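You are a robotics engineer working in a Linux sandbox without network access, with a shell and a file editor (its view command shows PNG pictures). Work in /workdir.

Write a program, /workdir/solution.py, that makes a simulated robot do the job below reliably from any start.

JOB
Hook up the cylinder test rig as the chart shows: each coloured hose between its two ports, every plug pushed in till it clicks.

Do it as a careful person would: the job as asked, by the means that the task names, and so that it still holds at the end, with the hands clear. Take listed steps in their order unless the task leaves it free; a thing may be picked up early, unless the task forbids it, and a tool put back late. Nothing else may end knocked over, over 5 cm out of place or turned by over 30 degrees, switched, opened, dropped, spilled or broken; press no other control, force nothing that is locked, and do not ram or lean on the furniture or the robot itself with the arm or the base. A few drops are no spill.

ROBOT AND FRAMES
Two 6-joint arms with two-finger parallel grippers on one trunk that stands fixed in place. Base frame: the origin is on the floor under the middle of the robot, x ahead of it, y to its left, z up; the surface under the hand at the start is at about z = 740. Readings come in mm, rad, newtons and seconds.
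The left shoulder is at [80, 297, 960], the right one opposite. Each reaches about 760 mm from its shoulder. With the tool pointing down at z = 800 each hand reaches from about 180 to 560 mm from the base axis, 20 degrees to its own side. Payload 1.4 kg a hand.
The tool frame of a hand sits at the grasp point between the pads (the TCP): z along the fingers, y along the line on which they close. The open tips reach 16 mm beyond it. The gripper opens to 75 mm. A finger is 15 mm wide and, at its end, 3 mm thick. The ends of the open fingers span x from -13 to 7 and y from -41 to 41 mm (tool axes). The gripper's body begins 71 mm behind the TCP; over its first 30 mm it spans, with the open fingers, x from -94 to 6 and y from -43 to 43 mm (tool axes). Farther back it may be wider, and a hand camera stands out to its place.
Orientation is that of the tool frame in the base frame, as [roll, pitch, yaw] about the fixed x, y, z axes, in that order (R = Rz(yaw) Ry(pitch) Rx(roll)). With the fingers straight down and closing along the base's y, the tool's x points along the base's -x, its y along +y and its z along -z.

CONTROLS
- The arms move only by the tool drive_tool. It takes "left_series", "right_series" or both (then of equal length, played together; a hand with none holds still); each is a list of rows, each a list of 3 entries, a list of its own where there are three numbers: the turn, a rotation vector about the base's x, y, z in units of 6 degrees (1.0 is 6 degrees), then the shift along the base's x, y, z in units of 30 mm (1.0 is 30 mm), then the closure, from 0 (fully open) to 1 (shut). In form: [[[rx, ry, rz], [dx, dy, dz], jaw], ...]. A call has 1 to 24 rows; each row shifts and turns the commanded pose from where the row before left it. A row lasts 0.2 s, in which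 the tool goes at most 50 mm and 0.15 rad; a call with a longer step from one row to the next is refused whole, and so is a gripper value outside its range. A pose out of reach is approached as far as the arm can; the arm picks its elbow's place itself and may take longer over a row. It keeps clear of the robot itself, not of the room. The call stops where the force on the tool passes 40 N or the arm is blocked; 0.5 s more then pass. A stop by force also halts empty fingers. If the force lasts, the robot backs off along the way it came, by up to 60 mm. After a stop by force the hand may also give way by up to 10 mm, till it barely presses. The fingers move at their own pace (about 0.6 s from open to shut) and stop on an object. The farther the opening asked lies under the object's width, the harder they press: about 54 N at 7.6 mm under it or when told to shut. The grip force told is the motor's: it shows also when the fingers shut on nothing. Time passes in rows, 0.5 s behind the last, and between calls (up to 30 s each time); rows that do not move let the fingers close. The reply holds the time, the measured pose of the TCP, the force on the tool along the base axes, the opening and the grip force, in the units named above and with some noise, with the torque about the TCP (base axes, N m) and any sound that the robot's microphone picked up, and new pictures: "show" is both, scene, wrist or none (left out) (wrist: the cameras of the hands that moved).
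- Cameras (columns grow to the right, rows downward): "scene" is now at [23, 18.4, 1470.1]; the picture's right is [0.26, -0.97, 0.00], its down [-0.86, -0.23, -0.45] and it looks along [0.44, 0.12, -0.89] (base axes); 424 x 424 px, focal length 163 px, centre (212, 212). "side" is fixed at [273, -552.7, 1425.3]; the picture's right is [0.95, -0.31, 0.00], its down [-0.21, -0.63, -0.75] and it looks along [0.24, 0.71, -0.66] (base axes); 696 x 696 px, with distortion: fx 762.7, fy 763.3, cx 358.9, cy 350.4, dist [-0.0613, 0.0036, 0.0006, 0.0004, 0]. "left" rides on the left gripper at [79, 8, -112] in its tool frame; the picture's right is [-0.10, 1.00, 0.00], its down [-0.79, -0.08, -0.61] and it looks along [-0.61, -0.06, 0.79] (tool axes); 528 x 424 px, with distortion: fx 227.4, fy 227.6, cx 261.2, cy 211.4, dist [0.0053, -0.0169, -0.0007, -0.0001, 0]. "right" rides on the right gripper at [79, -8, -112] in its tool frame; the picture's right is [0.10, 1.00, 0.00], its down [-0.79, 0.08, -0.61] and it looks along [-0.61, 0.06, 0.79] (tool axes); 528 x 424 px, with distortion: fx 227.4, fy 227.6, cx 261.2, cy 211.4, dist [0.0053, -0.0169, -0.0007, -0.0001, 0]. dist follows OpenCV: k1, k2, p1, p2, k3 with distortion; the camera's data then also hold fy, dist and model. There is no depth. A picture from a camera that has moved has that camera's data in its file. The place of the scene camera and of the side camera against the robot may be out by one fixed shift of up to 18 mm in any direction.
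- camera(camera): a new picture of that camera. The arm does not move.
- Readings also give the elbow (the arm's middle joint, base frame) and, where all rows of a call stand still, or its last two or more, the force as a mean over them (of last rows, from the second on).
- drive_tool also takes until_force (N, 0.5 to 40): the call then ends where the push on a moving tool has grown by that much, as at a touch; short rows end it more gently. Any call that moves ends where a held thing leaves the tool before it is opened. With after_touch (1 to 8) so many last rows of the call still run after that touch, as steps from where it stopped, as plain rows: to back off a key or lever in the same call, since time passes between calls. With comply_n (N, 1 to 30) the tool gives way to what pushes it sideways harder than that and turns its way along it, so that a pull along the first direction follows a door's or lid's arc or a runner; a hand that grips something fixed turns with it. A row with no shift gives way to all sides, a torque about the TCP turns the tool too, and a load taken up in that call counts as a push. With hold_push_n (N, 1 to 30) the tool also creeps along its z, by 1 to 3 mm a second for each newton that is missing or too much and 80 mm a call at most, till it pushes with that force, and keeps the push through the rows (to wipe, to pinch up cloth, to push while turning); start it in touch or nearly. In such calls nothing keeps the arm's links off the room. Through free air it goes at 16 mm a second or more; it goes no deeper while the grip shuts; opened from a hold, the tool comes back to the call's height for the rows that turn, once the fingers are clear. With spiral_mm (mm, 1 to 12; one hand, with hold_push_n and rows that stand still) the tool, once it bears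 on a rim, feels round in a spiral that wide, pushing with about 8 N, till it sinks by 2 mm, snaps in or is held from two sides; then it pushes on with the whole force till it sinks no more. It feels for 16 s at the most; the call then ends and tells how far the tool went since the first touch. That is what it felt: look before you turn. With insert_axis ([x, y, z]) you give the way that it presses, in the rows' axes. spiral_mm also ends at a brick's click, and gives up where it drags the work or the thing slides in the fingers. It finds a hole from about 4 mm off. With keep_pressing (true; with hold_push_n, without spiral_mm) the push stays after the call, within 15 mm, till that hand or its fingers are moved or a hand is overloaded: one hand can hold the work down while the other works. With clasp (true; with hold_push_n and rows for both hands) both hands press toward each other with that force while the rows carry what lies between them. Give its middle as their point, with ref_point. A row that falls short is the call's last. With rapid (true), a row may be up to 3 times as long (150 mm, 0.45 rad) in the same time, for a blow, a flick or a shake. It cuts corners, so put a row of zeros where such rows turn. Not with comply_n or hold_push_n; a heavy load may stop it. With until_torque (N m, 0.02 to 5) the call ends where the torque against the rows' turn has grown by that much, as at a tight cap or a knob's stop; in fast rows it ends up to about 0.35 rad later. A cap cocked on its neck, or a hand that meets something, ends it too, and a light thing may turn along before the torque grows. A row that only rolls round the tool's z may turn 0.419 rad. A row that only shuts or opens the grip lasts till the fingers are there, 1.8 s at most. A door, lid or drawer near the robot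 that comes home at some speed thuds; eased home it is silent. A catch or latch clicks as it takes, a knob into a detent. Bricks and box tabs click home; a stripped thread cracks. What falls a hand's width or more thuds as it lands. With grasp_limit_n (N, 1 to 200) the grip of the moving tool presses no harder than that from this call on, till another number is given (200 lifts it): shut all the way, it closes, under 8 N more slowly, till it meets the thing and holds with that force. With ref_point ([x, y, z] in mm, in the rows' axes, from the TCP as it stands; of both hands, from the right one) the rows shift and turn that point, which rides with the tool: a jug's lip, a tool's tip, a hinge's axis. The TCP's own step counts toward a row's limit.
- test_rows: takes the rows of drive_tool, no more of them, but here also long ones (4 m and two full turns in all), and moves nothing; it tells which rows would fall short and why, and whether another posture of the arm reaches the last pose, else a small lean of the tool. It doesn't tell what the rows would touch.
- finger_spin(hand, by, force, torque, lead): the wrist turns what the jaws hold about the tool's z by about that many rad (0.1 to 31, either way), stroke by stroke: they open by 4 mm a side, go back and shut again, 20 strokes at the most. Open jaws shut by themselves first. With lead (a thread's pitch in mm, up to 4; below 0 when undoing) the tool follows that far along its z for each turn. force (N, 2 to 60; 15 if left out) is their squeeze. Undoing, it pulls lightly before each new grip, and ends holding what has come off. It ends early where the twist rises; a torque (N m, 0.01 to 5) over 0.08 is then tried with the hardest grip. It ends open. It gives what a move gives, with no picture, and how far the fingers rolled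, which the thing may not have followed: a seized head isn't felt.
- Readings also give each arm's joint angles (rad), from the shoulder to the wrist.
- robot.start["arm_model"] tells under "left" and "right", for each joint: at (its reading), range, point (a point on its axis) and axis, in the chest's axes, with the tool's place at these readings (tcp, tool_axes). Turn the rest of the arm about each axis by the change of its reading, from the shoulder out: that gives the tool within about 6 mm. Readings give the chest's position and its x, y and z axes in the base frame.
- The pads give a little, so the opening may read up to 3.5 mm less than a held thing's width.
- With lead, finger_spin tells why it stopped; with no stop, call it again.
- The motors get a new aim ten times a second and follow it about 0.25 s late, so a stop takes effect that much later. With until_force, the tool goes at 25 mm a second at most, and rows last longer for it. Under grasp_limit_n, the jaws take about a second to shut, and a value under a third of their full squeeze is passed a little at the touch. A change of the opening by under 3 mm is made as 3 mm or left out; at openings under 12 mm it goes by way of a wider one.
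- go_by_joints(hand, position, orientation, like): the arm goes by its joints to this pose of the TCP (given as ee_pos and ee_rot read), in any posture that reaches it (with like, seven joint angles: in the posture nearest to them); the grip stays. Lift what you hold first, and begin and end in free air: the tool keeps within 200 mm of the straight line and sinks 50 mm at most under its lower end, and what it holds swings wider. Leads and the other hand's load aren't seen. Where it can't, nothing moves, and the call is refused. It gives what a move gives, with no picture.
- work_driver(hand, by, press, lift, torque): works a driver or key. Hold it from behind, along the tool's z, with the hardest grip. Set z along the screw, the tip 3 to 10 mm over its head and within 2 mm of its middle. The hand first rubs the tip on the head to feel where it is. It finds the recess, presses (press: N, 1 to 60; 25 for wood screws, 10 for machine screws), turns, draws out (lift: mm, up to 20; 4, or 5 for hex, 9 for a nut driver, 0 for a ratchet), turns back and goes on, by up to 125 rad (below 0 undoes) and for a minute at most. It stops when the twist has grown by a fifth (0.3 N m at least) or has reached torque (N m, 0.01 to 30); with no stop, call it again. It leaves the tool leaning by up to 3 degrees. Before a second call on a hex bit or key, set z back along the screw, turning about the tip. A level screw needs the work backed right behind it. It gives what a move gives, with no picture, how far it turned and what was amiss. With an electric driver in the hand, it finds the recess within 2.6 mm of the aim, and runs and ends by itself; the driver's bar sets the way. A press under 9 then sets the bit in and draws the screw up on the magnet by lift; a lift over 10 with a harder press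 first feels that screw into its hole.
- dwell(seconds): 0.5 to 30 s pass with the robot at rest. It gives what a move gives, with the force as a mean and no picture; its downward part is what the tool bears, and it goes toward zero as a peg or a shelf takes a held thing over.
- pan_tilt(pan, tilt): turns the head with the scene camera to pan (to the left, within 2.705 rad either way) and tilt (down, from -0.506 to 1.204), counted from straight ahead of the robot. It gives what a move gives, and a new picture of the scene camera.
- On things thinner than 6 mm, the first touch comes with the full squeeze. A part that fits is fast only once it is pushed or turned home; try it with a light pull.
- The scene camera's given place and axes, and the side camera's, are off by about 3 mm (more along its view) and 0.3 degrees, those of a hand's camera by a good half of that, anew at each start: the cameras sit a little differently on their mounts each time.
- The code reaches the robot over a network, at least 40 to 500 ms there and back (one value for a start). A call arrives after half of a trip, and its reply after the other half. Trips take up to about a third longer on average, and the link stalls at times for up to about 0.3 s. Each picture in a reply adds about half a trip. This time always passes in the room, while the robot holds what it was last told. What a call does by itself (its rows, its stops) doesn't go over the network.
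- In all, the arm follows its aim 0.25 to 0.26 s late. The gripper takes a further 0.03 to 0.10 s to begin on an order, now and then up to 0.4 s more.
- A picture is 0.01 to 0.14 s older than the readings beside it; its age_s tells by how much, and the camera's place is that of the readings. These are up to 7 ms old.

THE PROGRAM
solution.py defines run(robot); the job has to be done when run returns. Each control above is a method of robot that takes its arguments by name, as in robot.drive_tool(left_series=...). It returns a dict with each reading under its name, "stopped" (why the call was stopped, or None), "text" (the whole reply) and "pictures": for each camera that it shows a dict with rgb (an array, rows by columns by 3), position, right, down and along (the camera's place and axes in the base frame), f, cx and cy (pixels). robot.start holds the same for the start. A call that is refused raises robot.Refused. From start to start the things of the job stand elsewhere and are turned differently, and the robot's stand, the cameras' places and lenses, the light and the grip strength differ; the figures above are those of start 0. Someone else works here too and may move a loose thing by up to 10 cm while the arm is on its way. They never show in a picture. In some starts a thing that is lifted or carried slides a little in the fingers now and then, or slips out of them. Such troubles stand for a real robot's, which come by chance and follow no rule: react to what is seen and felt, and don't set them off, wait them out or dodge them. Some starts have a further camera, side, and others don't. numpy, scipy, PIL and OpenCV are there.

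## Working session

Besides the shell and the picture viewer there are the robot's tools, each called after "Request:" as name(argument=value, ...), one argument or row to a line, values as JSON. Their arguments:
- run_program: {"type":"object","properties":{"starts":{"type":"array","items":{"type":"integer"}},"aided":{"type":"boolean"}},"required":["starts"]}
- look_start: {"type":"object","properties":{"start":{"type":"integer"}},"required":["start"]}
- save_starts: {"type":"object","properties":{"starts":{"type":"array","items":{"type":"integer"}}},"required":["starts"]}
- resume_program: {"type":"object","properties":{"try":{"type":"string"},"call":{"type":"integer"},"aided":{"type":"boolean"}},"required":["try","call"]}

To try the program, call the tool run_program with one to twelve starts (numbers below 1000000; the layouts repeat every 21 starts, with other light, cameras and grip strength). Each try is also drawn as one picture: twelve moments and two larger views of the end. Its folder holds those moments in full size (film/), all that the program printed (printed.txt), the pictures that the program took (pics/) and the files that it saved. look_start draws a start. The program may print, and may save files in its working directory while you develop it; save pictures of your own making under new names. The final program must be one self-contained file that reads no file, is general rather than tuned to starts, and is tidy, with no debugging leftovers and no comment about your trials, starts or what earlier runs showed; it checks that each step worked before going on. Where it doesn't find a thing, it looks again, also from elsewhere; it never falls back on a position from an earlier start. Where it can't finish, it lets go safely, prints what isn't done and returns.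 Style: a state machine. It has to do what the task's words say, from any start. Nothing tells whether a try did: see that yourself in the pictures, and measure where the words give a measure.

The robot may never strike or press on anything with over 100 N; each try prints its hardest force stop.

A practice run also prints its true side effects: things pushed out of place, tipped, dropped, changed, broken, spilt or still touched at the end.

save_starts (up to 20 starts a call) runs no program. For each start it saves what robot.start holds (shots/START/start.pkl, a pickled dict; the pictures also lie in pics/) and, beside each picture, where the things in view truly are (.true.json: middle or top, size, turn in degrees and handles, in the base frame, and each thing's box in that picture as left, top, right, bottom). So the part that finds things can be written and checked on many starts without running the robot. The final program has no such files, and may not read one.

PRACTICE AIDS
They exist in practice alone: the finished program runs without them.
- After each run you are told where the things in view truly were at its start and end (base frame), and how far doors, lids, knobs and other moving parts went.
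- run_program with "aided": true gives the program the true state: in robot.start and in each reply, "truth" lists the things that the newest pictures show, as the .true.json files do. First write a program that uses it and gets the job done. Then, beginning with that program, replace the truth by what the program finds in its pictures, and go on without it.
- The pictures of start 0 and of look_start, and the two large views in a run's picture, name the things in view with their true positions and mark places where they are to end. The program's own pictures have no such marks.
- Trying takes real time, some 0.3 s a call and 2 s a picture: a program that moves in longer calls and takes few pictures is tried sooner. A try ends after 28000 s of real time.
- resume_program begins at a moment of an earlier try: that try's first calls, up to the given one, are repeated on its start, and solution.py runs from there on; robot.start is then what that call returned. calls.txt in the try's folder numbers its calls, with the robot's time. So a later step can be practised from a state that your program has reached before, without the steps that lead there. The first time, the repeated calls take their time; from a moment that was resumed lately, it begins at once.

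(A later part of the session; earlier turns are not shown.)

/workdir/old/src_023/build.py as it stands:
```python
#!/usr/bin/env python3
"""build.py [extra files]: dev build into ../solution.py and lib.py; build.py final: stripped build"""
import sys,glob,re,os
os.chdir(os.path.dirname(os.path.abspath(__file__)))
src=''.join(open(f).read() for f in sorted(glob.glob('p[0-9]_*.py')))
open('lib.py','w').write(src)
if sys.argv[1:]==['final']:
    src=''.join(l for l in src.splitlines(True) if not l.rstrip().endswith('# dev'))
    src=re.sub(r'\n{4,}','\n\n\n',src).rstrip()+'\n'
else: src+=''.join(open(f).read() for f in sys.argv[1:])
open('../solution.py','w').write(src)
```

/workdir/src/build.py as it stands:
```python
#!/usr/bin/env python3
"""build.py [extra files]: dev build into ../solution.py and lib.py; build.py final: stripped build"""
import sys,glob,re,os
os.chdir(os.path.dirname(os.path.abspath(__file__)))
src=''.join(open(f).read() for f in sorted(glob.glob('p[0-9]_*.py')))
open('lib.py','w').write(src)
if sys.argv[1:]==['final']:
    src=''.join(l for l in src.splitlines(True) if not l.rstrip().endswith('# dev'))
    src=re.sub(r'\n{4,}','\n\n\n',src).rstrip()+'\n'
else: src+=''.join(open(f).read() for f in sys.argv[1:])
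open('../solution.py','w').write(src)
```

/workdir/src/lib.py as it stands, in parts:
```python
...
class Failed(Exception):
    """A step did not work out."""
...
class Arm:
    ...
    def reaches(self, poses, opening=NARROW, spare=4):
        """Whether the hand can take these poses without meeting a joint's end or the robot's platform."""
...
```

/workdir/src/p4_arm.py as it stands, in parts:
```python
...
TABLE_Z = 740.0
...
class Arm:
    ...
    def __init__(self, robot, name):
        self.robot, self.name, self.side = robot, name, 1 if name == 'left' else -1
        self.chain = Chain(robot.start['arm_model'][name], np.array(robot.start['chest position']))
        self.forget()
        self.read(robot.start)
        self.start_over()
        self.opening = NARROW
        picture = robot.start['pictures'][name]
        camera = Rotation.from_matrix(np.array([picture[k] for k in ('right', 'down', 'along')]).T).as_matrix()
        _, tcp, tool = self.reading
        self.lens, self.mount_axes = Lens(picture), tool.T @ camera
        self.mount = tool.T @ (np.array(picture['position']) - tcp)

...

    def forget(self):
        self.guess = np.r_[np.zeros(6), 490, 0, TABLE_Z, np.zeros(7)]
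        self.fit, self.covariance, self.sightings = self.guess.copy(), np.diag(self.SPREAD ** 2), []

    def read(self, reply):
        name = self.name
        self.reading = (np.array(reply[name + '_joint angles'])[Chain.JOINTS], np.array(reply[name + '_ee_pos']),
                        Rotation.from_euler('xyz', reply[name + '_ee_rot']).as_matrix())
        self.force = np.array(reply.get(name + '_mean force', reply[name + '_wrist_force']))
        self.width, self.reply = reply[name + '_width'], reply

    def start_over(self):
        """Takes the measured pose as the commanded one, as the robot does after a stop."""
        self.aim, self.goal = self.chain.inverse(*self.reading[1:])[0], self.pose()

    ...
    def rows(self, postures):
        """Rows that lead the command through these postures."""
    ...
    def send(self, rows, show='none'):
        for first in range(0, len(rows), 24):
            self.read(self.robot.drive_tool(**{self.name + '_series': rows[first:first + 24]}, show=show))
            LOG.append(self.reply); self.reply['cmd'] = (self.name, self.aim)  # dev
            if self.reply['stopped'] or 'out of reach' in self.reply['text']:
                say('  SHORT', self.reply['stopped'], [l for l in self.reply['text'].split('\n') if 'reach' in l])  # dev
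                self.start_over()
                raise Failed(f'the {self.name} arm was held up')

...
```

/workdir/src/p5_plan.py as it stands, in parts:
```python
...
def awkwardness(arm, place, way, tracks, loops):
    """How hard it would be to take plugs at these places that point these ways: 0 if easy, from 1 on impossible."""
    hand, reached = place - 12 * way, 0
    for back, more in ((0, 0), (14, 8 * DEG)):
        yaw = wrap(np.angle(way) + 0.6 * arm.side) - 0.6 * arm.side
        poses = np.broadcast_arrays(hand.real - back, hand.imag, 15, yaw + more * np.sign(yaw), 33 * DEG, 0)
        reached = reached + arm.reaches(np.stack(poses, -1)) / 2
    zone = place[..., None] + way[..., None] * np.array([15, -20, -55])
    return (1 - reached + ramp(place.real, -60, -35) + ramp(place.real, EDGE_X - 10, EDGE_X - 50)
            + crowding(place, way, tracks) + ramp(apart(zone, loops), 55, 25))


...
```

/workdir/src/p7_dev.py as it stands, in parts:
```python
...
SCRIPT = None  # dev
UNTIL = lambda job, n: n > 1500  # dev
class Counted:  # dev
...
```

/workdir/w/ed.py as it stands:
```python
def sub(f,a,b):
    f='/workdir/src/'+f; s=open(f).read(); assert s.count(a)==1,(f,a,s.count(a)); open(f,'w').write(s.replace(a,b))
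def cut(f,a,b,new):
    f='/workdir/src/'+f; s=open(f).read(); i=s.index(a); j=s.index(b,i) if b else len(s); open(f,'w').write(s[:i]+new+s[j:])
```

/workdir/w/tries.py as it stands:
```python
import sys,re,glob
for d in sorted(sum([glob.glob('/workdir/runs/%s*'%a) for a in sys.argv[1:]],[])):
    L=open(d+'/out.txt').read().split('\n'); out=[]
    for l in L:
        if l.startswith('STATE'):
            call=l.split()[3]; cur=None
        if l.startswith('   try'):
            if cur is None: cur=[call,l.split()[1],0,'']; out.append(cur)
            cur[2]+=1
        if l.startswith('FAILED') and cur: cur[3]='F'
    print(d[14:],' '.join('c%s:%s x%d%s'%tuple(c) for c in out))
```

```bash
cd /workdir/w; python3 - <<'E'
from ed import *
sub('p5_plan.py','''        reached = reached + arm.reaches(np.stack(poses, -1)) / 2''','''        reached = reached + arm.reaches(np.stack(poses, -1).reshape(-1, 6)).reshape(np.shape(place)) / 2''')
E
../src/build.py; (OMP_NUM_THREADS=1 timeout 550 python3 sim.py > sim0.txt 2>&1 &) ; S=-15 OMP_NUM_THREADS=1 timeout 560 python3 sim.py > sim1.txt 2>&1; tail -25 sim0.txt; tail -25 sim1.txt
```

```text
0 (490, 96) 3  g1/52 y1/0 G1 G2 Y1 Y2 b2/157_r B1 B2 R1 R2r-7 11s
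1 (540, 46) 5  g2/0 r1/73 y2/97 b1/0 G1 G2 Y1 Y2 B1 bS/126 B2 R1 R2 19s
2 (540, -4) 3  G1 G2 r2/127 Y1r-7:14 Y2 b1/73r-7 b2/157 B1 B2 R1 R2 12s
3 (490, -104) 5  G1 G2 y1/73 y1/0 y1/154 Y1 Y2 B1r-7:12 bS/126 B2 r1/52 R1 R2 19s
4 (440, 46) 7  r2/97r-7 b1/52 G1:15 b2/0 gS/96r7 G2r7 Y1r-21:33 yS/73r-20 Y2r-7 B1 bS/96 B2 R1 rS/194:10 R2r-7:14 24s
5 (540, -54) 5  g2/52 y2/97r-7 G1 G2 y1/0 Y1 Y2 b2/0_r r1/0 B1 B2 R1 R2 19s
6 (490, -4) 5  g1/52 G1 G2 Y1 Y2 b2/73 b2/52 b2/73 B1r7:25 bS/96 B2 R1 R2 22s
7 (490, -4) 4  g1/0 G1 G2 y2/52 Y1r-14 Y2 B1r-7:11 bS/96 B2 r1/0r20 R1 R2 16s
8 (440, 46) 8  g2/154r-20 r2/97_gr-7 G1 gS/126 G2r7 Y1r-21:10 yS/126 Y2r-7 b2/97 b1/52_r B1 bS/96 B2 R1 rS/194:10 R2r-7:14 27s
9 (540, -4) 2  r2/52 G1r-7:18 G2 Y1 Y2 B1r14:15 bS/126 B2 R1 R2 11s
10 (540, -104) 3  b2/73 y2/0 G1:15 G2 Y1r-7:11 Y2 b2/0 B1 B2 R1 R2 14s
11 (490, -4) 7  g1/0 r1/73 g2/0 G1 G2 Y1 Y2 b2/52 b1/0 B1r-14 bS/126 B2 r1/52 R1 R2 24s
12 (490, -4) 4  r2/97_g b1/0 y2/0 G1 G2 Y1 Y2 b2/0 B1 B2 R1 R2 15s
13 (490, 46) 5  g1/0 b1/0 r2/0 G1 G2 y2/0 Y1r-7 Y2 B1 bS/126 B2 R1 R2 19s
14 (490, 96) 2  r1/52 G1:15 G2 Y1 Y2 B1r21:18 bS/126 B2 R1 R2r-7 13s
15 (540, -104) 3  y2/52 G1 G2 Y1:15 Y2 b2/0 r1/0_b B1 B2 R1 R2 13s
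16 (540, -54) 3  g1/0 G1 G2 y2/97 Y1 Y2 b2/52_r B1 B2 R1 R2 14s
17 (540, 96) 4  g1/0 b2/0 G1 G2 y2/73 Y1 Y2 B1 bS/96 B2 R1 R2 18s
18 (540, 96) 6  g1/0 r1/127 y1/73 G1 G2 y2/127 Y1 Y2 b2/0r-20 B1:15 bS/96 B2 R1 R2 27s
19 (490, -54) 4  r1/0 G1 G2 y1/127r7 y2/128 Y1 Y2 B1r21:31 bS/96 B2 R1 R2 19s
20 (440, -54) 14  g2/97 r1/52r-7 G1 gS/96r14 G2r7 y1/154 Y1 b1/0 yS/73r-20 Y2r-7 b2/157 B1 r1/0 r1/0 r1/0:9 r1/0:12 r1/0:17 bS/73:17 B2 R1 rS/126 R2r-7:14 28s
102
0 (490, 96) 7  g1/52 y1/0 G1 gS/96 G2 Y1 yS/156 Y2 b2/157_r B1 bS/127r14 B2r-21:25 R1 rS/156 R2 17s
1 (540, 46) 7  g2/0 r1/73 y2/97 b1/0 G1 gS/0 G2 Y1 yS/0 Y2 B1 B2 R1 rS/96 R2 22s
2 (540, -4) 7  G1 gS/0 G2 r2/127 Y1r-7:14 yS/0 Y2 b1/73r-7 b2/157 B1 bS/52 B2 R1 rS/96 R2 15s
3 (490, -104) 7  G1 gS/156 G2 y1/73 y1/0 y1/154 Y1 yS/72r-7 Y2 B1r-7:12 B2r7 r1/52 R1 rS/156 R2 24s
4 (440, 46) 21  r2/97r-7 b1/52 G1:15 b2/0 y2/97r20 y1/0 y1/0 y1/0:12 y1/0:16 b1/0_y:16 y1/0:20 r1/0_yb:21 y1/0:25 FAIL y1/0:16 b2/0_y:21 r1/0_yb:14 y1/0:22 FAIL y1/51 y1/0:19 b1/0_yr:18 gS/194 G2r7 Y1 b1/52 70s
5 (540, -54) 9  g2/52 y2/97r-7 G1 gS/0 G2 y1/0 Y1 yS/0 Y2 b2/0_r r1/0 B1 bS/0 B2 R1 rS/96 R2 23s
6 (490, -4) 7  g1/52 G1 gS/72r7 G2 Y1 yS/96 Y2 b2/73 b2/52 b2/73 B1r7:25 B2r7 R1 rS/156 R2 22s
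7 (490, -4) 6  g1/0 G1 gS/72r7 G2 y2/52 Y1r-14 yS/96 Y2 B1r-7:11 B2r7 r1/0r20 R1 rS/156 R2 17s
8 (440, 46) 14  g2/154r-20 r2/97_gr-7 G1 gS/126r7 G2r7 Y1r-21:10 b2/73 r1/0_b:17 r1/0_b:22 b2/52:24 b2/0:15 yS/194 Y2r-7 B1r14:38 r1/0 r1/0 bS/126r20 bS/96 B2 R1 rS/194 R2r-7:14 45s
9 (540, -4) 4  r2/52 G1r-7:18 gS/0 G2 Y1 yS/0 Y2 B1r14:15 B2 R1 rS/96 R2 14s
10 (540, -104) 7  b2/73 y2/0 G1:15 gS/72r-7 G2 Y1r-7:11 yS/0 Y2 b2/0 B1 bS/0 B2 R1 rS/0 R2 22s
11 (490, -4) 9  g1/0 r1/73 g2/0 G1 gS/72r7 G2 Y1 yS/72r-7 Y2 b2/52 b1/0 B1r-14 B2r7 r1/52 R1 rS/156 R2 30s
12 (490, -4) 8  r2/97_g b1/0 y2/0 G1 gS/156 G2 Y1 yS/72r-7 Y2 b2/0 B1 bS/127r7 B2r-21:10 R1 rS/156 R2 23s
13 (490, 46) 7  g1/0 b1/0 r2/0 G1 gS/96 G2 y2/0 Y1r-7 yS/72r-20 Y2 B1 B2r7 R1 rS/156 R2 22s
14 (490, 96) 4  r1/52 G1:15 gS/96 G2 Y1 yS/156 Y2 B1r21:18 B2r7 R1 rS/156 R2 18s
15 (540, -104) 7  y2/52 G1 gS/72r-7 G2 Y1:15 yS/0 Y2 b2/0 r1/0_b B1 bS/0 B2 R1 rS/0 R2 18s
16 (540, -54) 7  g1/0 G1 gS/0 G2 y2/97 Y1 yS/0 Y2 b2/52_r B1 bS/73 B2r-7 R1 rS/96 R2 18s
17 (540, 96) 6  g1/0 b2/0 G1 gS/0 G2 y2/73 Y1 yS/96 Y2 B1 B2 R1 rS/126 R2 20s
18 (540, 96) 8  g1/0 r1/127 y1/73 G1 gS/0 G2 y2/127 Y1 yS/96 Y2 b2/0r-20 B1:15 B2 R1 rS/126 R2 30s
19 (490, -54) 6  r1/0 G1 gS/156 G2 y1/127r7 y2/128 Y1 yS/96 Y2 B1r21:31 B2r7 R1 rS/156 R2 26s
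20 (440, -54) 20  g2/97 r1/52r-7 G1 gS/194 G2r7 y1/154 Y1 b1/0 yS/126r-7 Y2r-7 b2/157 B1 r1/0 r1/0 r1/0:9 r1/0:12 r1/0:17 r1/0:20 r1/0:25 r1/0:28 r1/0:33 r1/0:36 FAIL r2/0:25 r2/0:30 r1/0:33 44s
178
```

```bash
cd /workdir/w; python3 - <<'E'
from ed import *
sub('p4_arm.py','''            self.read(self.robot.drive_tool(**{self.name + '_series': rows[first:first + 24]}, show=show))
''','''            try:
                self.read(self.robot.drive_tool(**{self.name + '_series': rows[first:first + 24]}, show=show))
            except self.robot.Refused as refusal:
                self.start_over()
                raise Failed(f'a move of the {self.name} arm was refused: {refusal}') from refusal
''')
sub('p4_arm.py','''        self.forget()
''','''        self.guess = np.r_[np.zeros(6), 490, 0, TABLE_Z, np.zeros(7)]
        self.fit, self.covariance, self.sightings = self.guess.copy(), np.diag(self.SPREAD ** 2), []
''')
cut('p4_arm.py','    def forget(self):','    def read(self','')
sub('p7_dev.py','n > 1500','n > 1100')
E
../src/build.py; cp -r ../src ../old/src_024; OMP_NUM_THREADS=1 python3 sim.py 9
```

```text
9 (540, -4) 2  r2/52 G1r-7:18 G2 Y1 Y2 B1r14:15 bS/126 B2 R1 R2 12s
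2
```

Request:
run_program(
  starts=[25,28,29,30,41,23,35,40],
)

```text
start 25: the program ran to its end; ended at 2066 s after 1110 calls; force stops 0; side effects: none; picture: runs/024_start25/film.png
truly, at the start (base frame, mm): red air hose middle [234.0, 77.0, 744.0]; red hose plug middle [270.0, 229.0, 747.0], turned -13.0 degrees; red hose plug middle [199.0, -75.0, 747.0], turned -12.0 degrees; yellow air hose middle [415.0, 101.0, 744.0]; yellow hose plug middle [417.0, 256.0, 747.0], turned -1.0 degrees; yellow hose plug middle [413.0, -56.0, 747.0], turned 179.0 degrees; green air hose middle [266.0, -59.0, 744.0]; green hose plug middle [256.0, 97.0, 747.0], turned -179.0 degrees; green hose plug middle [276.0, -214.0, 747.0], turned 4.0 degrees; blue air hose middle [347.0, 66.0, 744.0]; blue hose plug middle [377.0, 285.0, 747.0], turned -8.0 degrees; blue hose plug middle [318.0, -153.0, 747.0], turned -8.0 degrees; teal mailer right inner wall middle [283.0, 456.0, 741.0], turned to 0.0 degrees (shut 90.0, open 0.0); teal mailer right wall top middle [283.0, 485.0, 741.0], turned to 0.0 degrees (shut 90.0, open 0.0); steel tyre middle [353.0, -320.0, 752.0], turned -90.0 degrees; teal mailer right back ear middle [365.0, 521.0, 741.0], turned to 0.0 degrees (shut 90.0, open 0.0)
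truly, at the end (base frame, mm): red air hose middle [326.0, 216.0, 760.0]; red hose plug middle [418.0, 310.0, 782.0], turned -109.0 degrees; red hose plug middle [301.0, 67.0, 748.0], turned 6.0 degrees; yellow air hose middle [309.0, 84.0, 759.0]; yellow hose plug middle [413.0, 174.0, 782.0], turned 90.0 degrees; yellow hose plug middle [260.0, -58.0, 756.0], turned 10.0 degrees; green air hose middle [335.0, -35.0, 772.0]; green hose plug middle [419.0, 0.0, 781.0], turned 94.0 degrees; green hose plug middle [419.0, -81.0, 782.0], turned -88.0 degrees; blue air hose middle [316.0, -61.0, 762.0]; blue hose plug middle [419.0, 47.0, 782.0], turned -96.0 degrees; blue hose plug middle [419.0, -181.0, 782.0], turned -86.0 degrees; teal mailer right inner wall middle [283.0, 456.0, 741.0], turned to 0.0 degrees (shut 90.0, open 0.0); flanged inner race middle [298.0, -400.0, 758.0], turned -90.0 degrees; roller block middle [323.0, -650.0, 746.0], turned -90.0 degrees; teal mailer right wall top middle [283.0, 485.0, 741.0], turned to 0.0 degrees (shut 90.0, open 0.0)
truly, parts that move: teal mailer right inner wall turns from 90 (shut) to 0 (open) degrees: 0 at the start, 0 to 0 on the way, 0 at the end; teal mailer right wall top turns from 90 (shut) to 0 (open) degrees: 0 at the start, 0 to 0 on the way, 0 at the end; teal mailer right back ear turns from 90 (shut) to 0 (open) degrees: 0 at the start, 0 to 0 on the way, 0 at the end; teal mailer right outer wall turns from 90 (shut) to 0 (open) degrees: -0 at the start, -0 to -0 on the way, -0 at the end; teal mailer right front ear turns from 90 (shut) to 0 (open) degrees: -0 at the start, -0 to -0 on the way, -0 at the end

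start 28: the program ran to its end; ended at 1093 s after 494 calls; force stops 1, the hardest at 40 N; side effects: none; picture: runs/024_start28/film.png
truly, at the start (base frame, mm): red air hose middle [472.0, 47.0, 744.0]; red hose plug middle [473.0, 203.0, 747.0], turned 0.0 degrees; red hose plug middle [472.0, -109.0, 747.0], turned 2.0 degrees; yellow air hose middle [383.0, -64.0, 744.0]; yellow hose plug middle [427.0, 86.0, 747.0], turned -17.0 degrees; yellow hose plug middle [339.0, -214.0, 747.0], turned 163.0 degrees; green air hose middle [257.0, 12.0, 744.0]; green hose plug middle [283.0, 166.0, 747.0], turned 168.0 degrees; green hose plug middle [231.0, -142.0, 747.0], turned -9.0 degrees; blue air hose middle [338.0, -61.0, 744.0]; blue hose plug middle [375.0, 157.0, 747.0], turned -10.0 degrees; blue hose plug middle [300.0, -279.0, 747.0], turned -10.0 degrees; teal mailer right inner wall middle [333.0, 406.0, 741.0], turned to 0.0 degrees (shut 90.0, open 0.0); steel tyre middle [403.0, -370.0, 752.0], turned -90.0 degrees; teal mailer right wall top middle [333.0, 435.0, 741.0], turned to 0.0 degrees (shut 90.0, open 0.0); teal mailer right outer wall middle [333.0, 465.0, 741.0], turned to -0.0 degrees (shut 90.0, open 0.0)
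truly, at the end (base frame, mm): red air hose middle [384.0, 225.0, 773.0]; red hose plug middle [469.0, 260.0, 782.0], turned 102.0 degrees; red hose plug middle [466.0, 180.0, 781.0], turned 83.0 degrees; yellow air hose middle [384.0, 89.0, 775.0]; yellow hose plug middle [467.0, 126.0, 782.0], turned 84.0 degrees; yellow hose plug middle [469.0, 45.0, 782.0], turned 73.0 degrees; green air hose middle [384.0, -86.0, 773.0]; green hose plug middle [469.0, -51.0, 782.0], turned 92.0 degrees; green hose plug middle [469.0, -131.0, 782.0], turned 88.0 degrees; blue air hose middle [366.0, -111.0, 763.0]; blue hose plug middle [469.0, -3.0, 782.0], turned 121.0 degrees; blue hose plug middle [468.0, -231.0, 782.0], turned -83.0 degrees; teal mailer right front ear middle [251.0, 470.0, 741.0], turned to -0.0 degrees (shut 90.0, open 0.0); teal mailer right outer wall middle [333.0, 465.0, 741.0], turned to -0.0 degrees (shut 90.0, open 0.0); flanged inner race middle [348.0, -450.0, 758.0], turned -90.0 degrees; teal mailer front wall middle [250.0, 585.0, 741.0], turned to 0.0 degrees (shut 90.0, open 0.0)
truly, parts that move: teal mailer right inner wall turns from 90 (shut) to 0 (open) degrees: 0 at the start, 0 to 0 on the way, 0 at the end; teal mailer right wall top turns from 90 (shut) to 0 (open) degrees: 0 at the start, 0 to 0 on the way, 0 at the end; teal mailer right outer wall turns from 90 (shut) to 0 (open) degrees: -0 at the start, -0 to -0 on the way, -0 at the end; teal mailer right front ear turns from 90 (shut) to 0 (open) degrees: -0 at the start, -0 to -0 on the way, -0 at the end; teal mailer front wall turns from 90 (shut) to 0 (open) degrees: 0 at the start, 0 to 0 on the way, 0 at the end; teal mailer right back ear turns from 90 (shut) to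 0 (open) degrees: 0 at the start, 0 to 0 on the way, 0 at the end; teal mailer right lid wing turns from 90 (shut) to 0 (open) degrees: 0 at the start, 0 to 0 on the way, 0 at the end

start 29: the program ran to its end; ended at 2251 s after 1098 calls; force stops 1, the hardest at 40 N; side effects: none; picture: runs/024_start29/film.png
truly, at the start (base frame, mm): red air hose middle [232.0, 107.0, 744.0]; red hose plug middle [271.0, 259.0, 747.0], turned -15.0 degrees; red hose plug middle [194.0, -44.0, 747.0], turned -19.0 degrees; yellow air hose middle [389.0, 159.0, 746.0]; yellow hose plug middle [411.0, 314.0, 747.0], turned 172.0 degrees; yellow hose plug middle [358.0, 7.0, 748.0], turned 3.0 degrees; green air hose middle [188.0, 33.0, 744.0]; green hose plug middle [207.0, 187.0, 747.0], turned -8.0 degrees; green hose plug middle [168.0, -122.0, 747.0], turned -9.0 degrees; blue air hose middle [358.0, 118.0, 744.0]; blue hose plug middle [305.0, 332.0, 747.0], turned 13.0 degrees; blue hose plug middle [412.0, -97.0, 747.0], turned -163.0 degrees; teal mailer right inner wall middle [283.0, 456.0, 741.0], turned to 0.0 degrees (shut 90.0, open 0.0); teal mailer right wall top middle [283.0, 485.0, 741.0], turned to 0.0 degrees (shut 90.0, open 0.0); steel tyre middle [353.0, -320.0, 752.0], turned -90.0 degrees; teal mailer right outer wall middle [283.0, 515.0, 741.0], turned to -0.0 degrees (shut 90.0, open 0.0)
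truly, at the end (base frame, mm): red air hose middle [172.0, 259.0, 740.0]; red hose plug middle [286.0, 361.0, 748.0], turned 132.0 degrees; yellow air hose middle [335.0, 134.0, 775.0]; yellow hose plug middle [419.0, 175.0, 782.0], turned -90.0 degrees; yellow hose plug middle [419.0, 95.0, 781.0], turned -89.0 degrees; green air hose middle [334.0, -36.0, 774.0]; green hose plug middle [419.0, -1.0, 782.0], turned 89.0 degrees; green hose plug middle [419.0, -81.0, 782.0], turned -87.0 degrees; blue air hose middle [309.0, -72.0, 764.0]; blue hose plug middle [412.0, 47.0, 780.0], turned -71.0 degrees; blue hose plug middle [412.0, -181.0, 781.0], turned -116.0 degrees; teal mailer right outer wall middle [283.0, 515.0, 741.0], turned to -0.0 degrees (shut 90.0, open 0.0); teal mailer right wall top middle [283.0, 485.0, 741.0], turned to 0.0 degrees (shut 90.0, open 0.0); teal mailer right back ear middle [365.0, 521.0, 741.0], turned to 0.0 degrees (shut 90.0, open 0.0); teal mailer right inner wall middle [283.0, 456.0, 741.0], turned to 0.0 degrees (shut 90.0, open 0.0); flanged inner race middle [298.0, -400.0, 758.0], turned -90.0 degrees
truly, parts that move: teal mailer right inner wall turns from 90 (shut) to 0 (open) degrees: 0 at the start, 0 to 0 on the way, 0 at the end; teal mailer right wall top turns from 90 (shut) to 0 (open) degrees: 0 at the start, 0 to 0 on the way, 0 at the end; teal mailer right outer wall turns from 90 (shut) to 0 (open) degrees: -0 at the start, -0 to -0 on the way, -0 at the end; teal mailer right back ear turns from 90 (shut) to 0 (open) degrees: 0 at the start, 0 to 0 on the way, 0 at the end; teal mailer right front ear turns from 90 (shut) to 0 (open) degrees: -0 at the start, -0 to -0 on the way, -0 at the end
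Not done: the red hose is not plugged into port AIR.
Not done: the red hose is not plugged into port IN.

start 30: the program ran to its end; ended at 766 s after 431 calls; force stops 0; side effects: none; picture: runs/024_start30/film.png
truly, at the start (base frame, mm): red air hose middle [374.0, 38.0, 744.0]; red hose plug middle [359.0, 193.0, 747.0], turned 6.0 degrees; red hose plug middle [389.0, -117.0, 747.0], turned 7.0 degrees; yellow air hose middle [468.0, 59.0, 746.0]; yellow hose plug middle [476.0, 215.0, 747.0], turned 177.0 degrees; yellow hose plug middle [449.0, -96.0, 748.0], turned 8.0 degrees; green air hose middle [302.0, 15.0, 744.0]; green hose plug middle [285.0, 170.0, 747.0], turned -176.0 degrees; green hose plug middle [318.0, -140.0, 747.0], turned 6.0 degrees; blue air hose middle [462.0, -53.0, 744.0]; blue hose plug middle [410.0, 162.0, 747.0], turned 13.0 degrees; blue hose plug middle [510.0, -268.0, 747.0], turned -162.0 degrees; teal mailer right front ear middle [301.0, 470.0, 741.0], turned to -0.0 degrees (shut 90.0, open 0.0); teal mailer front wall middle [300.0, 585.0, 741.0], turned to 0.0 degrees (shut 90.0, open 0.0); teal mailer right outer wall middle [383.0, 465.0, 741.0], turned to -0.0 degrees (shut 90.0, open 0.0); teal mailer right wall top middle [383.0, 435.0, 741.0], turned to 0.0 degrees (shut 90.0, open 0.0)
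truly, at the end (base frame, mm): red air hose middle [435.0, 225.0, 773.0]; red hose plug middle [518.0, 260.0, 782.0], turned 95.0 degrees; red hose plug middle [519.0, 180.0, 781.0], turned 80.0 degrees; yellow air hose middle [435.0, 89.0, 774.0]; yellow hose plug middle [519.0, 125.0, 782.0], turned 93.0 degrees; yellow hose plug middle [519.0, 45.0, 782.0], turned 86.0 degrees; green air hose middle [434.0, -85.0, 773.0]; green hose plug middle [519.0, -51.0, 781.0], turned 93.0 degrees; green hose plug middle [519.0, -131.0, 782.0], turned 87.0 degrees; blue air hose middle [416.0, -112.0, 761.0]; blue hose plug middle [519.0, -3.0, 781.0], turned 103.0 degrees; blue hose plug middle [519.0, -231.0, 782.0], turned 78.0 degrees; teal mailer right front ear middle [301.0, 470.0, 741.0], turned to -0.0 degrees (shut 90.0, open 0.0); teal mailer front wall middle [300.0, 585.0, 741.0], turned to 0.0 degrees (shut 90.0, open 0.0); teal mailer right outer wall middle [383.0, 465.0, 741.0], turned to -0.0 degrees (shut 90.0, open 0.0); flanged inner race middle [398.0, -450.0, 758.0], turned -90.0 degrees
truly, parts that move: teal mailer right front ear turns from 90 (shut) to 0 (open) degrees: -0 at the start, -0 to -0 on the way, -0 at the end; teal mailer front wall turns from 90 (shut) to 0 (open) degrees: 0 at the start, 0 to 0 on the way, 0 at the end; teal mailer right outer wall turns from 90 (shut) to 0 (open) degrees: -0 at the start, -0 to -0 on the way, -0 at the end; teal mailer right wall top turns from 90 (shut) to 0 (open) degrees: 0 at the start, 0 to 0 on the way, 0 at the end; teal mailer right inner wall turns from 90 (shut) to 0 (open) degrees: 0 at the start, 0 to 0 on the way, 0 at the end; teal mailer right back ear turns from 90 (shut) to 0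 (open) degrees: 0 at the start, 0 to 0 on the way, 0 at the end

start 41: the program ran to its end; ended at 880 s after 494 calls; force stops 0; side effects: none; picture: runs/024_start41/film.png
truly, at the start (base frame, mm): red air hose middle [239.0, 44.0, 744.0]; red hose plug middle [203.0, 196.0, 747.0], turned 15.0 degrees; red hose plug middle [265.0, -109.0, 747.0], turned -171.0 degrees; yellow air hose middle [391.0, -49.0, 744.0]; yellow hose plug middle [383.0, 106.0, 747.0], turned 3.0 degrees; yellow hose plug middle [399.0, -205.0, 747.0], turned -178.0 degrees; green air hose middle [237.0, -28.0, 746.0]; green hose plug middle [230.0, 128.0, 748.0], turned 21.0 degrees; green hose plug middle [251.0, -183.0, 748.0], turned -173.0 degrees; blue air hose middle [296.0, -59.0, 744.0]; blue hose plug middle [344.0, 157.0, 747.0], turned -15.0 degrees; blue hose plug middle [248.0, -275.0, 747.0], turned -14.0 degrees; steel tyre middle [353.0, -420.0, 752.0], turned -90.0 degrees; teal mailer right inner wall middle [283.0, 356.0, 741.0], turned to 0.0 degrees (shut 90.0, open 0.0); teal mailer right wall top middle [283.0, 385.0, 741.0], turned to 0.0 degrees (shut 90.0, open 0.0); teal mailer right outer wall middle [283.0, 415.0, 741.0], turned to -0.0 degrees (shut 90.0, open 0.0)
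truly, at the end (base frame, mm): red air hose middle [335.0, 175.0, 775.0]; red hose plug middle [419.0, 210.0, 782.0], turned -94.0 degrees; red hose plug middle [419.0, 130.0, 782.0], turned 88.0 degrees; yellow air hose middle [335.0, 30.0, 779.0]; yellow hose plug middle [419.0, 75.0, 782.0], turned -86.0 degrees; yellow hose plug middle [419.0, -5.0, 782.0], turned -91.0 degrees; green air hose middle [335.0, -137.0, 772.0]; green hose plug middle [419.0, -101.0, 781.0], turned 100.0 degrees; green hose plug middle [419.0, -181.0, 782.0], turned -88.0 degrees; blue air hose middle [316.0, -162.0, 763.0]; blue hose plug middle [419.0, -53.0, 782.0], turned 95.0 degrees; blue hose plug middle [419.0, -281.0, 782.0], turned 88.0 degrees; flanged inner race middle [298.0, -500.0, 758.0], turned -90.0 degrees; teal mailer middle [283.0, 535.0, 741.0], turned -90.0 degrees; teal mailer back wall middle [366.0, 535.0, 741.0], turned to -0.0 degrees (shut 90.0, open 0.0); brass cage middle [398.0, -505.0, 749.0], turned -80.0 degrees
truly, parts that move: teal mailer right inner wall turns from 90 (shut) to 0 (open) degrees: 0 at the start, 0 to 0 on the way, 0 at the end; teal mailer right wall top turns from 90 (shut) to 0 (open) degrees: 0 at the start, 0 to 0 on the way, 0 at the end; teal mailer right outer wall turns from 90 (shut) to 0 (open) degrees: -0 at the start, -0 to -0 on the way, -0 at the end; teal mailer back wall turns from 90 (shut) to 0 (open) degrees: -0 at the start, -0 to -0 on the way, -0 at the end; teal mailer front wall turns from 90 (shut) to 0 (open) degrees: 0 at the start, 0 to 0 on the way, 0 at the end; teal mailer right back ear turns from 90 (shut) to 0 (open) degrees: 0 at the start, 0 to 0 on the way, 0 at the end

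start 23: the program ran to its end; ended at 1013 s after 480 calls; force stops 0; side effects: none; picture: runs/024_start23/film.png
truly, at the start (base frame, mm): red air hose middle [464.0, 155.0, 746.0]; red hose plug middle [419.0, 305.0, 747.0], turned -167.0 degrees; red hose plug middle [517.0, 8.0, 748.0], turned 39.0 degrees; yellow air hose middle [500.0, 66.0, 746.0]; yellow hose plug middle [501.0, 222.0, 748.0], turned 0.0 degrees; yellow hose plug middle [510.0, -90.0, 748.0], turned -177.0 degrees; green air hose middle [359.0, -126.0, 744.0]; green hose plug middle [342.0, 29.0, 747.0], turned -176.0 degrees; green hose plug middle [376.0, -281.0, 747.0], turned 6.0 degrees; blue air hose middle [472.0, -25.0, 744.0]; blue hose plug middle [426.0, 191.0, 747.0], turned 9.0 degrees; blue hose plug middle [519.0, -241.0, 747.0], turned 10.0 degrees; steel tyre middle [453.0, -370.0, 752.0], turned -90.0 degrees; teal mailer right inner wall middle [383.0, 406.0, 741.0], turned to 0.0 degrees (shut 90.0, open 0.0)
truly, at the end (base frame, mm): red air hose middle [435.0, 225.0, 773.0]; red hose plug middle [518.0, 260.0, 782.0], turned -104.0 degrees; red hose plug middle [519.0, 180.0, 782.0], turned 78.0 degrees; yellow air hose middle [435.0, 80.0, 780.0]; yellow hose plug middle [519.0, 125.0, 782.0], turned -85.0 degrees; yellow hose plug middle [519.0, 45.0, 782.0], turned -93.0 degrees; green air hose middle [435.0, -85.0, 772.0]; green hose plug middle [519.0, -51.0, 781.0], turned 98.0 degrees; green hose plug middle [519.0, -131.0, 782.0], turned 76.0 degrees; blue air hose middle [416.0, -111.0, 763.0]; blue hose plug middle [519.0, -3.0, 781.0], turned -104.0 degrees; blue hose plug middle [519.0, -231.0, 782.0], turned -89.0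 degrees; teal mailer right front ear middle [301.0, 470.0, 741.0], turned to -0.0 degrees (shut 90.0, open 0.0); teal mailer front wall middle [300.0, 585.0, 741.0], turned to 0.0 degrees (shut 90.0, open 0.0); flanged inner race middle [398.0, -450.0, 758.0], turned -90.0 degrees; teal mailer right outer wall middle [383.0, 465.0, 741.0], turned to -0.0 degrees (shut 90.0, open 0.0)
truly, parts that move: teal mailer right inner wall turns from 90 (shut) to 0 (open) degrees: 0 at the start, 0 to 0 on the way, 0 at the end; teal mailer right front ear turns from 90 (shut) to 0 (open) degrees: -0 at the start, -0 to -0 on the way, -0 at the end; teal mailer front wall turns from 90 (shut) to 0 (open) degrees: 0 at the start, 0 to 0 on the way, 0 at the end; teal mailer right outer wall turns from 90 (shut) to 0 (open) degrees: -0 at the start, -0 to -0 on the way, -0 at the end; teal mailer right wall top turns from 90 (shut) to 0 (open) degrees: 0 at the start, 0 to 0 on the way, 0 at the end; teal mailer right back ear turns from 90 (shut) to 0 (open) degrees: 0 at the start, 0 to 0 on the way, 0 at the end

start 35: the program ran to its end; ended at 973 s after 487 calls; force stops 0; side effects: none; picture: runs/024_start35/film.png
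truly, at the start (base frame, mm): red air hose middle [326.0, 204.0, 744.0]; red hose plug middle [333.0, 360.0, 747.0], turned -2.0 degrees; red hose plug middle [320.0, 48.0, 747.0], turned -1.0 degrees; yellow air hose middle [448.0, 198.0, 744.0]; yellow hose plug middle [420.0, 351.0, 747.0], turned -171.0 degrees; yellow hose plug middle [475.0, 44.0, 747.0], turned 9.0 degrees; green air hose middle [273.0, 113.0, 744.0]; green hose plug middle [220.0, 260.0, 747.0], turned -162.0 degrees; green hose plug middle [326.0, -33.0, 747.0], turned 20.0 degrees; blue air hose middle [466.0, 14.0, 746.0]; blue hose plug middle [462.0, 235.0, 748.0], turned 19.0 degrees; blue hose plug middle [479.0, -207.0, 747.0], turned -175.0 degrees; teal mailer right inner wall middle [333.0, 506.0, 741.0], turned to 0.0 degrees (shut 90.0, open 0.0); steel tyre middle [403.0, -270.0, 752.0], turned -90.0 degrees; teal mailer right wall top middle [333.0, 535.0, 741.0], turned to 0.0 degrees (shut 90.0, open 0.0); teal mailer right outer wall middle [333.0, 565.0, 741.0], turned to -0.0 degrees (shut 90.0, open 0.0)
truly, at the end (base frame, mm): red air hose middle [385.0, 325.0, 774.0]; red hose plug middle [468.0, 360.0, 782.0], turned -94.0 degrees; red hose plug middle [469.0, 280.0, 782.0], turned -79.0 degrees; yellow air hose middle [385.0, 183.0, 778.0]; yellow hose plug middle [469.0, 225.0, 782.0], turned -90.0 degrees; yellow hose plug middle [469.0, 145.0, 782.0], turned -90.0 degrees; green air hose middle [385.0, 11.0, 775.0]; green hose plug middle [469.0, 49.0, 781.0], turned -91.0 degrees; green hose plug middle [469.0, -31.0, 782.0], turned -89.0 degrees; blue air hose middle [364.0, -22.0, 768.0]; blue hose plug middle [464.0, 97.0, 781.0], turned -88.0 degrees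; blue hose plug middle [469.0, -131.0, 782.0], turned -93.0 degrees; teal mailer right inner wall middle [333.0, 506.0, 741.0], turned to 0.0 degrees (shut 90.0, open 0.0); teal mailer right wall top middle [333.0, 535.0, 741.0], turned to 0.0 degrees (shut 90.0, open 0.0); teal mailer right outer wall middle [333.0, 565.0, 741.0], turned to -0.0 degrees (shut 90.0, open 0.0); teal mailer right front ear middle [251.0, 570.0, 741.0], turned to -0.0 degrees (shut 90.0, open 0.0)
truly, parts that move: teal mailer right inner wall turns from 90 (shut) to 0 (open) degrees: 0 at the start, 0 to 0 on the way, 0 at the end; teal mailer right wall top turns from 90 (shut) to 0 (open) degrees: 0 at the start, 0 to 0 on the way, 0 at the end; teal mailer right outer wall turns from 90 (shut) to 0 (open) degrees: -0 at the start, -0 to -0 on the way, -0 at the end; teal mailer right back ear turns from 90 (shut) to 0 (open) degrees: 0 at the start, 0 to 0 on the way, 0 at the end; teal mailer back wall turns from 90 (shut) to 0 (open) degrees: -0 at the start, -0 to -0 on the way, -0 at the end; teal mailer right front ear turns from 90 (shut) to 0 (open) degrees: -0 at the start, -0 to -0 on the way, -0 at the end

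start 40: the program ran to its end; ended at 902 s after 446 calls; force stops 1, the hardest at 47 N; side effects: none; picture: runs/024_start40/film.png
truly, at the start (base frame, mm): red air hose middle [339.0, -59.0, 744.0]; red hose plug middle [329.0, 97.0, 747.0], turned 4.0 degrees; red hose plug middle [351.0, -215.0, 747.0], turned 6.0 degrees; yellow air hose middle [453.0, -74.0, 747.0]; yellow hose plug middle [453.0, 82.0, 748.0], turned 4.0 degrees; yellow hose plug middle [455.0, -230.0, 748.0], turned 177.0 degrees; green air hose middle [308.0, -181.0, 744.0]; green hose plug middle [274.0, -28.0, 747.0], turned -170.0 degrees; green hose plug middle [341.0, -333.0, 747.0], turned 12.0 degrees; blue air hose middle [446.0, -15.0, 744.0]; blue hose plug middle [420.0, 204.0, 747.0], turned -7.0 degrees; blue hose plug middle [475.0, -233.0, 747.0], turned -4.0 degrees; steel tyre middle [403.0, -420.0, 752.0], turned -90.0 degrees; teal mailer right inner wall middle [333.0, 356.0, 741.0], turned to 0.0 degrees (shut 90.0, open 0.0); flanged inner race middle [348.0, -500.0, 758.0], turned -90.0 degrees; teal mailer right wall top middle [333.0, 385.0, 741.0], turned to 0.0 degrees (shut 90.0, open 0.0)
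truly, at the end (base frame, mm): red air hose middle [385.0, 175.0, 773.0]; red hose plug middle [469.0, 210.0, 782.0], turned -99.0 degrees; red hose plug middle [469.0, 130.0, 782.0], turned 68.0 degrees; yellow air hose middle [385.0, 39.0, 775.0]; yellow hose plug middle [469.0, 75.0, 782.0], turned -91.0 degrees; yellow hose plug middle [469.0, -5.0, 782.0], turned -88.0 degrees; green air hose middle [383.0, -142.0, 772.0]; green hose plug middle [467.0, -101.0, 782.0], turned 91.0 degrees; green hose plug middle [469.0, -181.0, 782.0], turned 89.0 degrees; blue air hose middle [370.0, -159.0, 773.0]; blue hose plug middle [469.0, -53.0, 781.0], turned 86.0 degrees; blue hose plug middle [469.0, -281.0, 782.0], turned 91.0 degrees; flanged inner race middle [348.0, -500.0, 758.0], turned -90.0 degrees; teal mailer front wall middle [250.0, 535.0, 741.0], turned to 0.0 degrees (shut 90.0, open 0.0); teal mailer middle [333.0, 535.0, 741.0], turned -90.0 degrees; teal mailer right front ear middle [251.0, 420.0, 741.0], turned to -0.0 degrees (shut 90.0, open 0.0)
truly, parts that move: teal mailer right inner wall turns from 90 (shut) to 0 (open) degrees: 0 at the start, 0 to 0 on the way, 0 at the end; teal mailer right wall top turns from 90 (shut) to 0 (open) degrees: 0 at the start, 0 to 0 on the way, 0 at the end; teal mailer front wall turns from 90 (shut) to 0 (open) degrees: 0 at the start, 0 to 0 on the way, 0 at the end; teal mailer right front ear turns from 90 (shut) to 0 (open) degrees: -0 at the start, -0 to -0 on the way, -0 at the end; teal mailer right outer wall turns from 90 (shut) to 0 (open) degrees: -0 at the start, -0 to -0 on the way, -0 at the end; teal mailer right back ear turns from 90 (shut) to 0 (open) degrees: 0 at the start, 0 to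 0 on the way, 0 at the end
```

```bash
cd /workdir/w; python3 tries.py 024; for d in ../runs/024_*; do echo $d; awk '/^   try/{p=$2} /^   pull/{$1=p; print}' $d/out.txt | sed -E 's/ +/ /g; s/\[ /[/g'; done
```

```text
024_start23 c27:1 x1 c64:B x1 c151:OUT x1 c191:P x1 c251:2 x3 c351:A x1 c389:AIR x1 c435:IN x1
024_start25 c65:1 x1 c592:B x2 c654:OUT x1 c997:2 x1 c1035:A x1 c1077:AIR x1
024_start28 c64:1 x1 c104:B x1 c145:OUT x1 c207:P x1 c267:2 x1 c330:A x1 c409:AIR x1 c452:IN x1
024_start29 c105:1 x1 c665:B x1 c704:OUT x1 c743:P x1 c781:2 x1 c927:A x1 c973:AIR x3F
024_start30 c49:1 x1 c85:B x1 c124:OUT x1 c203:P x1 c261:2 x1 c302:A x1 c343:AIR x1 c386:IN x1
024_start35 c59:1 x1 c95:B x1 c182:OUT x1 c222:P x1 c300:2 x1 c339:A x1 c385:AIR x1 c445:IN x1
024_start40 c70:1 x1 c110:B x1 c150:OUT x1 c187:P x1 c263:2 x1 c323:A x1 c364:AIR x1 c401:IN x1
024_start41 c45:1 x1 c86:B x1 c183:OUT x1 c219:P x1 c260:2 x1 c353:A x1 c393:AIR x1 c450:IN x1
../runs/024_start23
1 gave -2.3 from 11.0 F [2.9 0.9 1.5] w 13.3 True
B gave 0.4 from 12.6 F [2.7 1.8 2.2] w 13.3 True
OUT gave -0.3 from 13.0 F [3.7 -1. 0.9] w 13.3 True
P gave -1.3 from 12.2 F [2.9 -2.3 1.3] w 13.3 True
2 gave 8.8 from 2.1 F [2.9 -0.3 -1.9] w 13.3 False
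2 gave 8.6 from 2.8 F [2.3 0.3 -1.9] w 13.3 False
2 gave -2.3 from 15.5 F [9.4 0.7 -7. ] w 13.3 True
A gave -0.2 from 11.9 F [1.9 1.7 3.3] w 13.3 True
AIR gave -2.2 from 16.1 F [10.4 -1.3 -10.5] w 13.3 True
IN gave -2.2 from 13.7 F [4.9 -2. -2.6] w 13.3 True
../runs/024_start25
1 gave -0.8 from 12.8 F [5.6 2.6 -2.6] w 13.5 True
B gave 9.6 from 2.7 F [1.2 1.9 -2.5] w 13.5 False
B gave -0.8 from 18.5 F [5. 2.3 -1.7] w 13.5 True
OUT gave -2.5 from 11.8 F [11.9 -0.8 -11.1] w 13.5 False
2 gave -1.1 from 16.4 F [6.6 2.7 -6.5] w 13.5 True
A gave 0.9 from 15.5 F [5.8 3. -1.9] w 13.5 True
AIR gave -4.8 from 10.5 F [7.9 -0.4 -7.7] w 13.2 True
../runs/024_start28
1 gave -1.2 from 12.4 F [2.4 1. -0.6] w 13.3 True
B gave -0.2 from 15.9 F [5.4 2.6 -3.7] w 13.5 True
OUT gave -1.7 from 14.9 F [8.3 -1.4 -4.9] w 13.5 True
P gave -0.1 from 15.6 F [5.8 -2.5 -2.1] w 13.3 True
2 gave -3.1 from 14.1 F [7.5 1.1 -6.5] w 13.5 True
A gave -0.6 from 13.8 F [5.4 3. -1.3] w 13.5 True
AIR gave -4.0 from 11.2 F [7.1 -1.4 -4.5] w 13.3 True
IN gave -1.4 from 14.3 F [11.8 -2.6 -10.8] w 13.5 True
../runs/024_start29
1 gave -0.8 from 13.3 F [5.6 1.1 -1.7] w 13.3 True
B gave -0.2 from 16.2 F [6.7 2.6 -3.9] w 13.3 True
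OUT gave -2.6 from 12.3 F [6.5 -1. -3.9] w 13.3 True
P gave -0.7 from 12.9 F [4.2 -0.5 0.5] w 13.3 True
2 gave -2.4 from 13.1 F [11.7 2.1 -11.5] w 13.3 False
A gave 1.5 from 11.5 F [5.6 3.4 -3.3] w 13.6 False
AIR gave 14.3 from 6.5 F [1.8 0.1 -1.3] w 13.3 False
AIR gave 14.8 from 7.1 F [2. 1. -1.3] w 13.3 False
AIR gave 12.6 from 8.5 F [3. 1.2 -0.6] w 13.3 False
../runs/024_start30
1 gave -1.8 from 11.8 F [2.7 0.9 1.2] w 13.3 True
B gave -1.9 from 12.7 F [4. 2.3 2.4] w 13.6 True
OUT gave -2.2 from 12.1 F [4.6 -1.1 0.1] w 13.6 True
P gave -0.4 from 12.5 F [4.2 -1.3 0.5] w 13.3 True
2 gave -1.6 from 14.5 F [4.7 2. -1.5] w 13.3 True
A gave 0.1 from 14.2 F [4.1 2.7 0.7] w 13.6 True
AIR gave -2.2 from 16.2 F [11.8 -1.2 -10.7] w 13.6 True
IN gave -2.0 from 14.8 F [6.5 -3.1 -4.5] w 13.6 True
../runs/024_start35
1 gave 0.4 from 12.4 F [2.8 1.1 1.5] w 13.5 True
B gave 1.3 from 14.2 F [2.8 3.1 1.8] w 13.3 True
OUT gave -2.7 from 13.9 F [8.4 -0.7 -9.2] w 13.3 True
P gave -3.6 from 10.9 F [7.3 -2.3 -7.4] w 13.3 True
2 gave -1.3 from 12.3 F [2.3 1.4 1.9] w 13.3 True
A gave 1.5 from 11.8 F [5.3 4.6 2.4] w 13.3 False
AIR gave -3.1 from 13.9 F [9.1 0.7 -8.2] w 13.3 True
IN gave -3.4 from 11.9 F [4.3 0. -1.5] w 13.3 True
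../runs/024_start40
1 gave -1.9 from 12.6 F [5.5 0.7 -2.9] w 13.3 True
B gave -1.8 from 12.9 F [7.8 1.2 -5.9] w 13.5 True
OUT gave -1.2 from 12.9 F [5.2 -1.6 -1.7] w 13.5 True
P gave 0.3 from 11.1 F [3.6 -2.9 -0.1] w 13.5 True
2 gave -3.3 from 14.2 F [9.3 1.4 -8.2] w 13.5 True
A gave 0.4 from 13.9 F [4.2 2.2 -0.4] w 13.5 True
AIR gave -2.7 from 11.9 F [4.5 -0.9 -3.1] w 13.5 True
IN gave -1.5 from 16.1 F [7.1 -1.1 -5.1] w 13.3 True
../runs/024_start41
1 gave -2.1 from 14.4 F [7.8 1.7 -7.9] w 13.2 True
B gave -1.5 from 11.8 F [4.2 1.8 -2.2] w 13.4 True
OUT gave -0.3 from 12.3 F [4. 0. -0.3] w 13.4 True
P gave 1.3 from 14.0 F [1.3 -1.7 2.5] w 13.4 True
2 gave -4.6 from 13.5 F [10.6 -0.3 -11.4] w 13.4 True
A gave -0.7 from 13.4 F [4.8 1.8 -2.1] w 13.4 True
AIR gave -3.2 from 12.9 F [5.6 -0.2 -4.5] w 13.4 True
IN gave -3.5 from 12.5 F [6.8 0. -4.8] w 13.2 True
```

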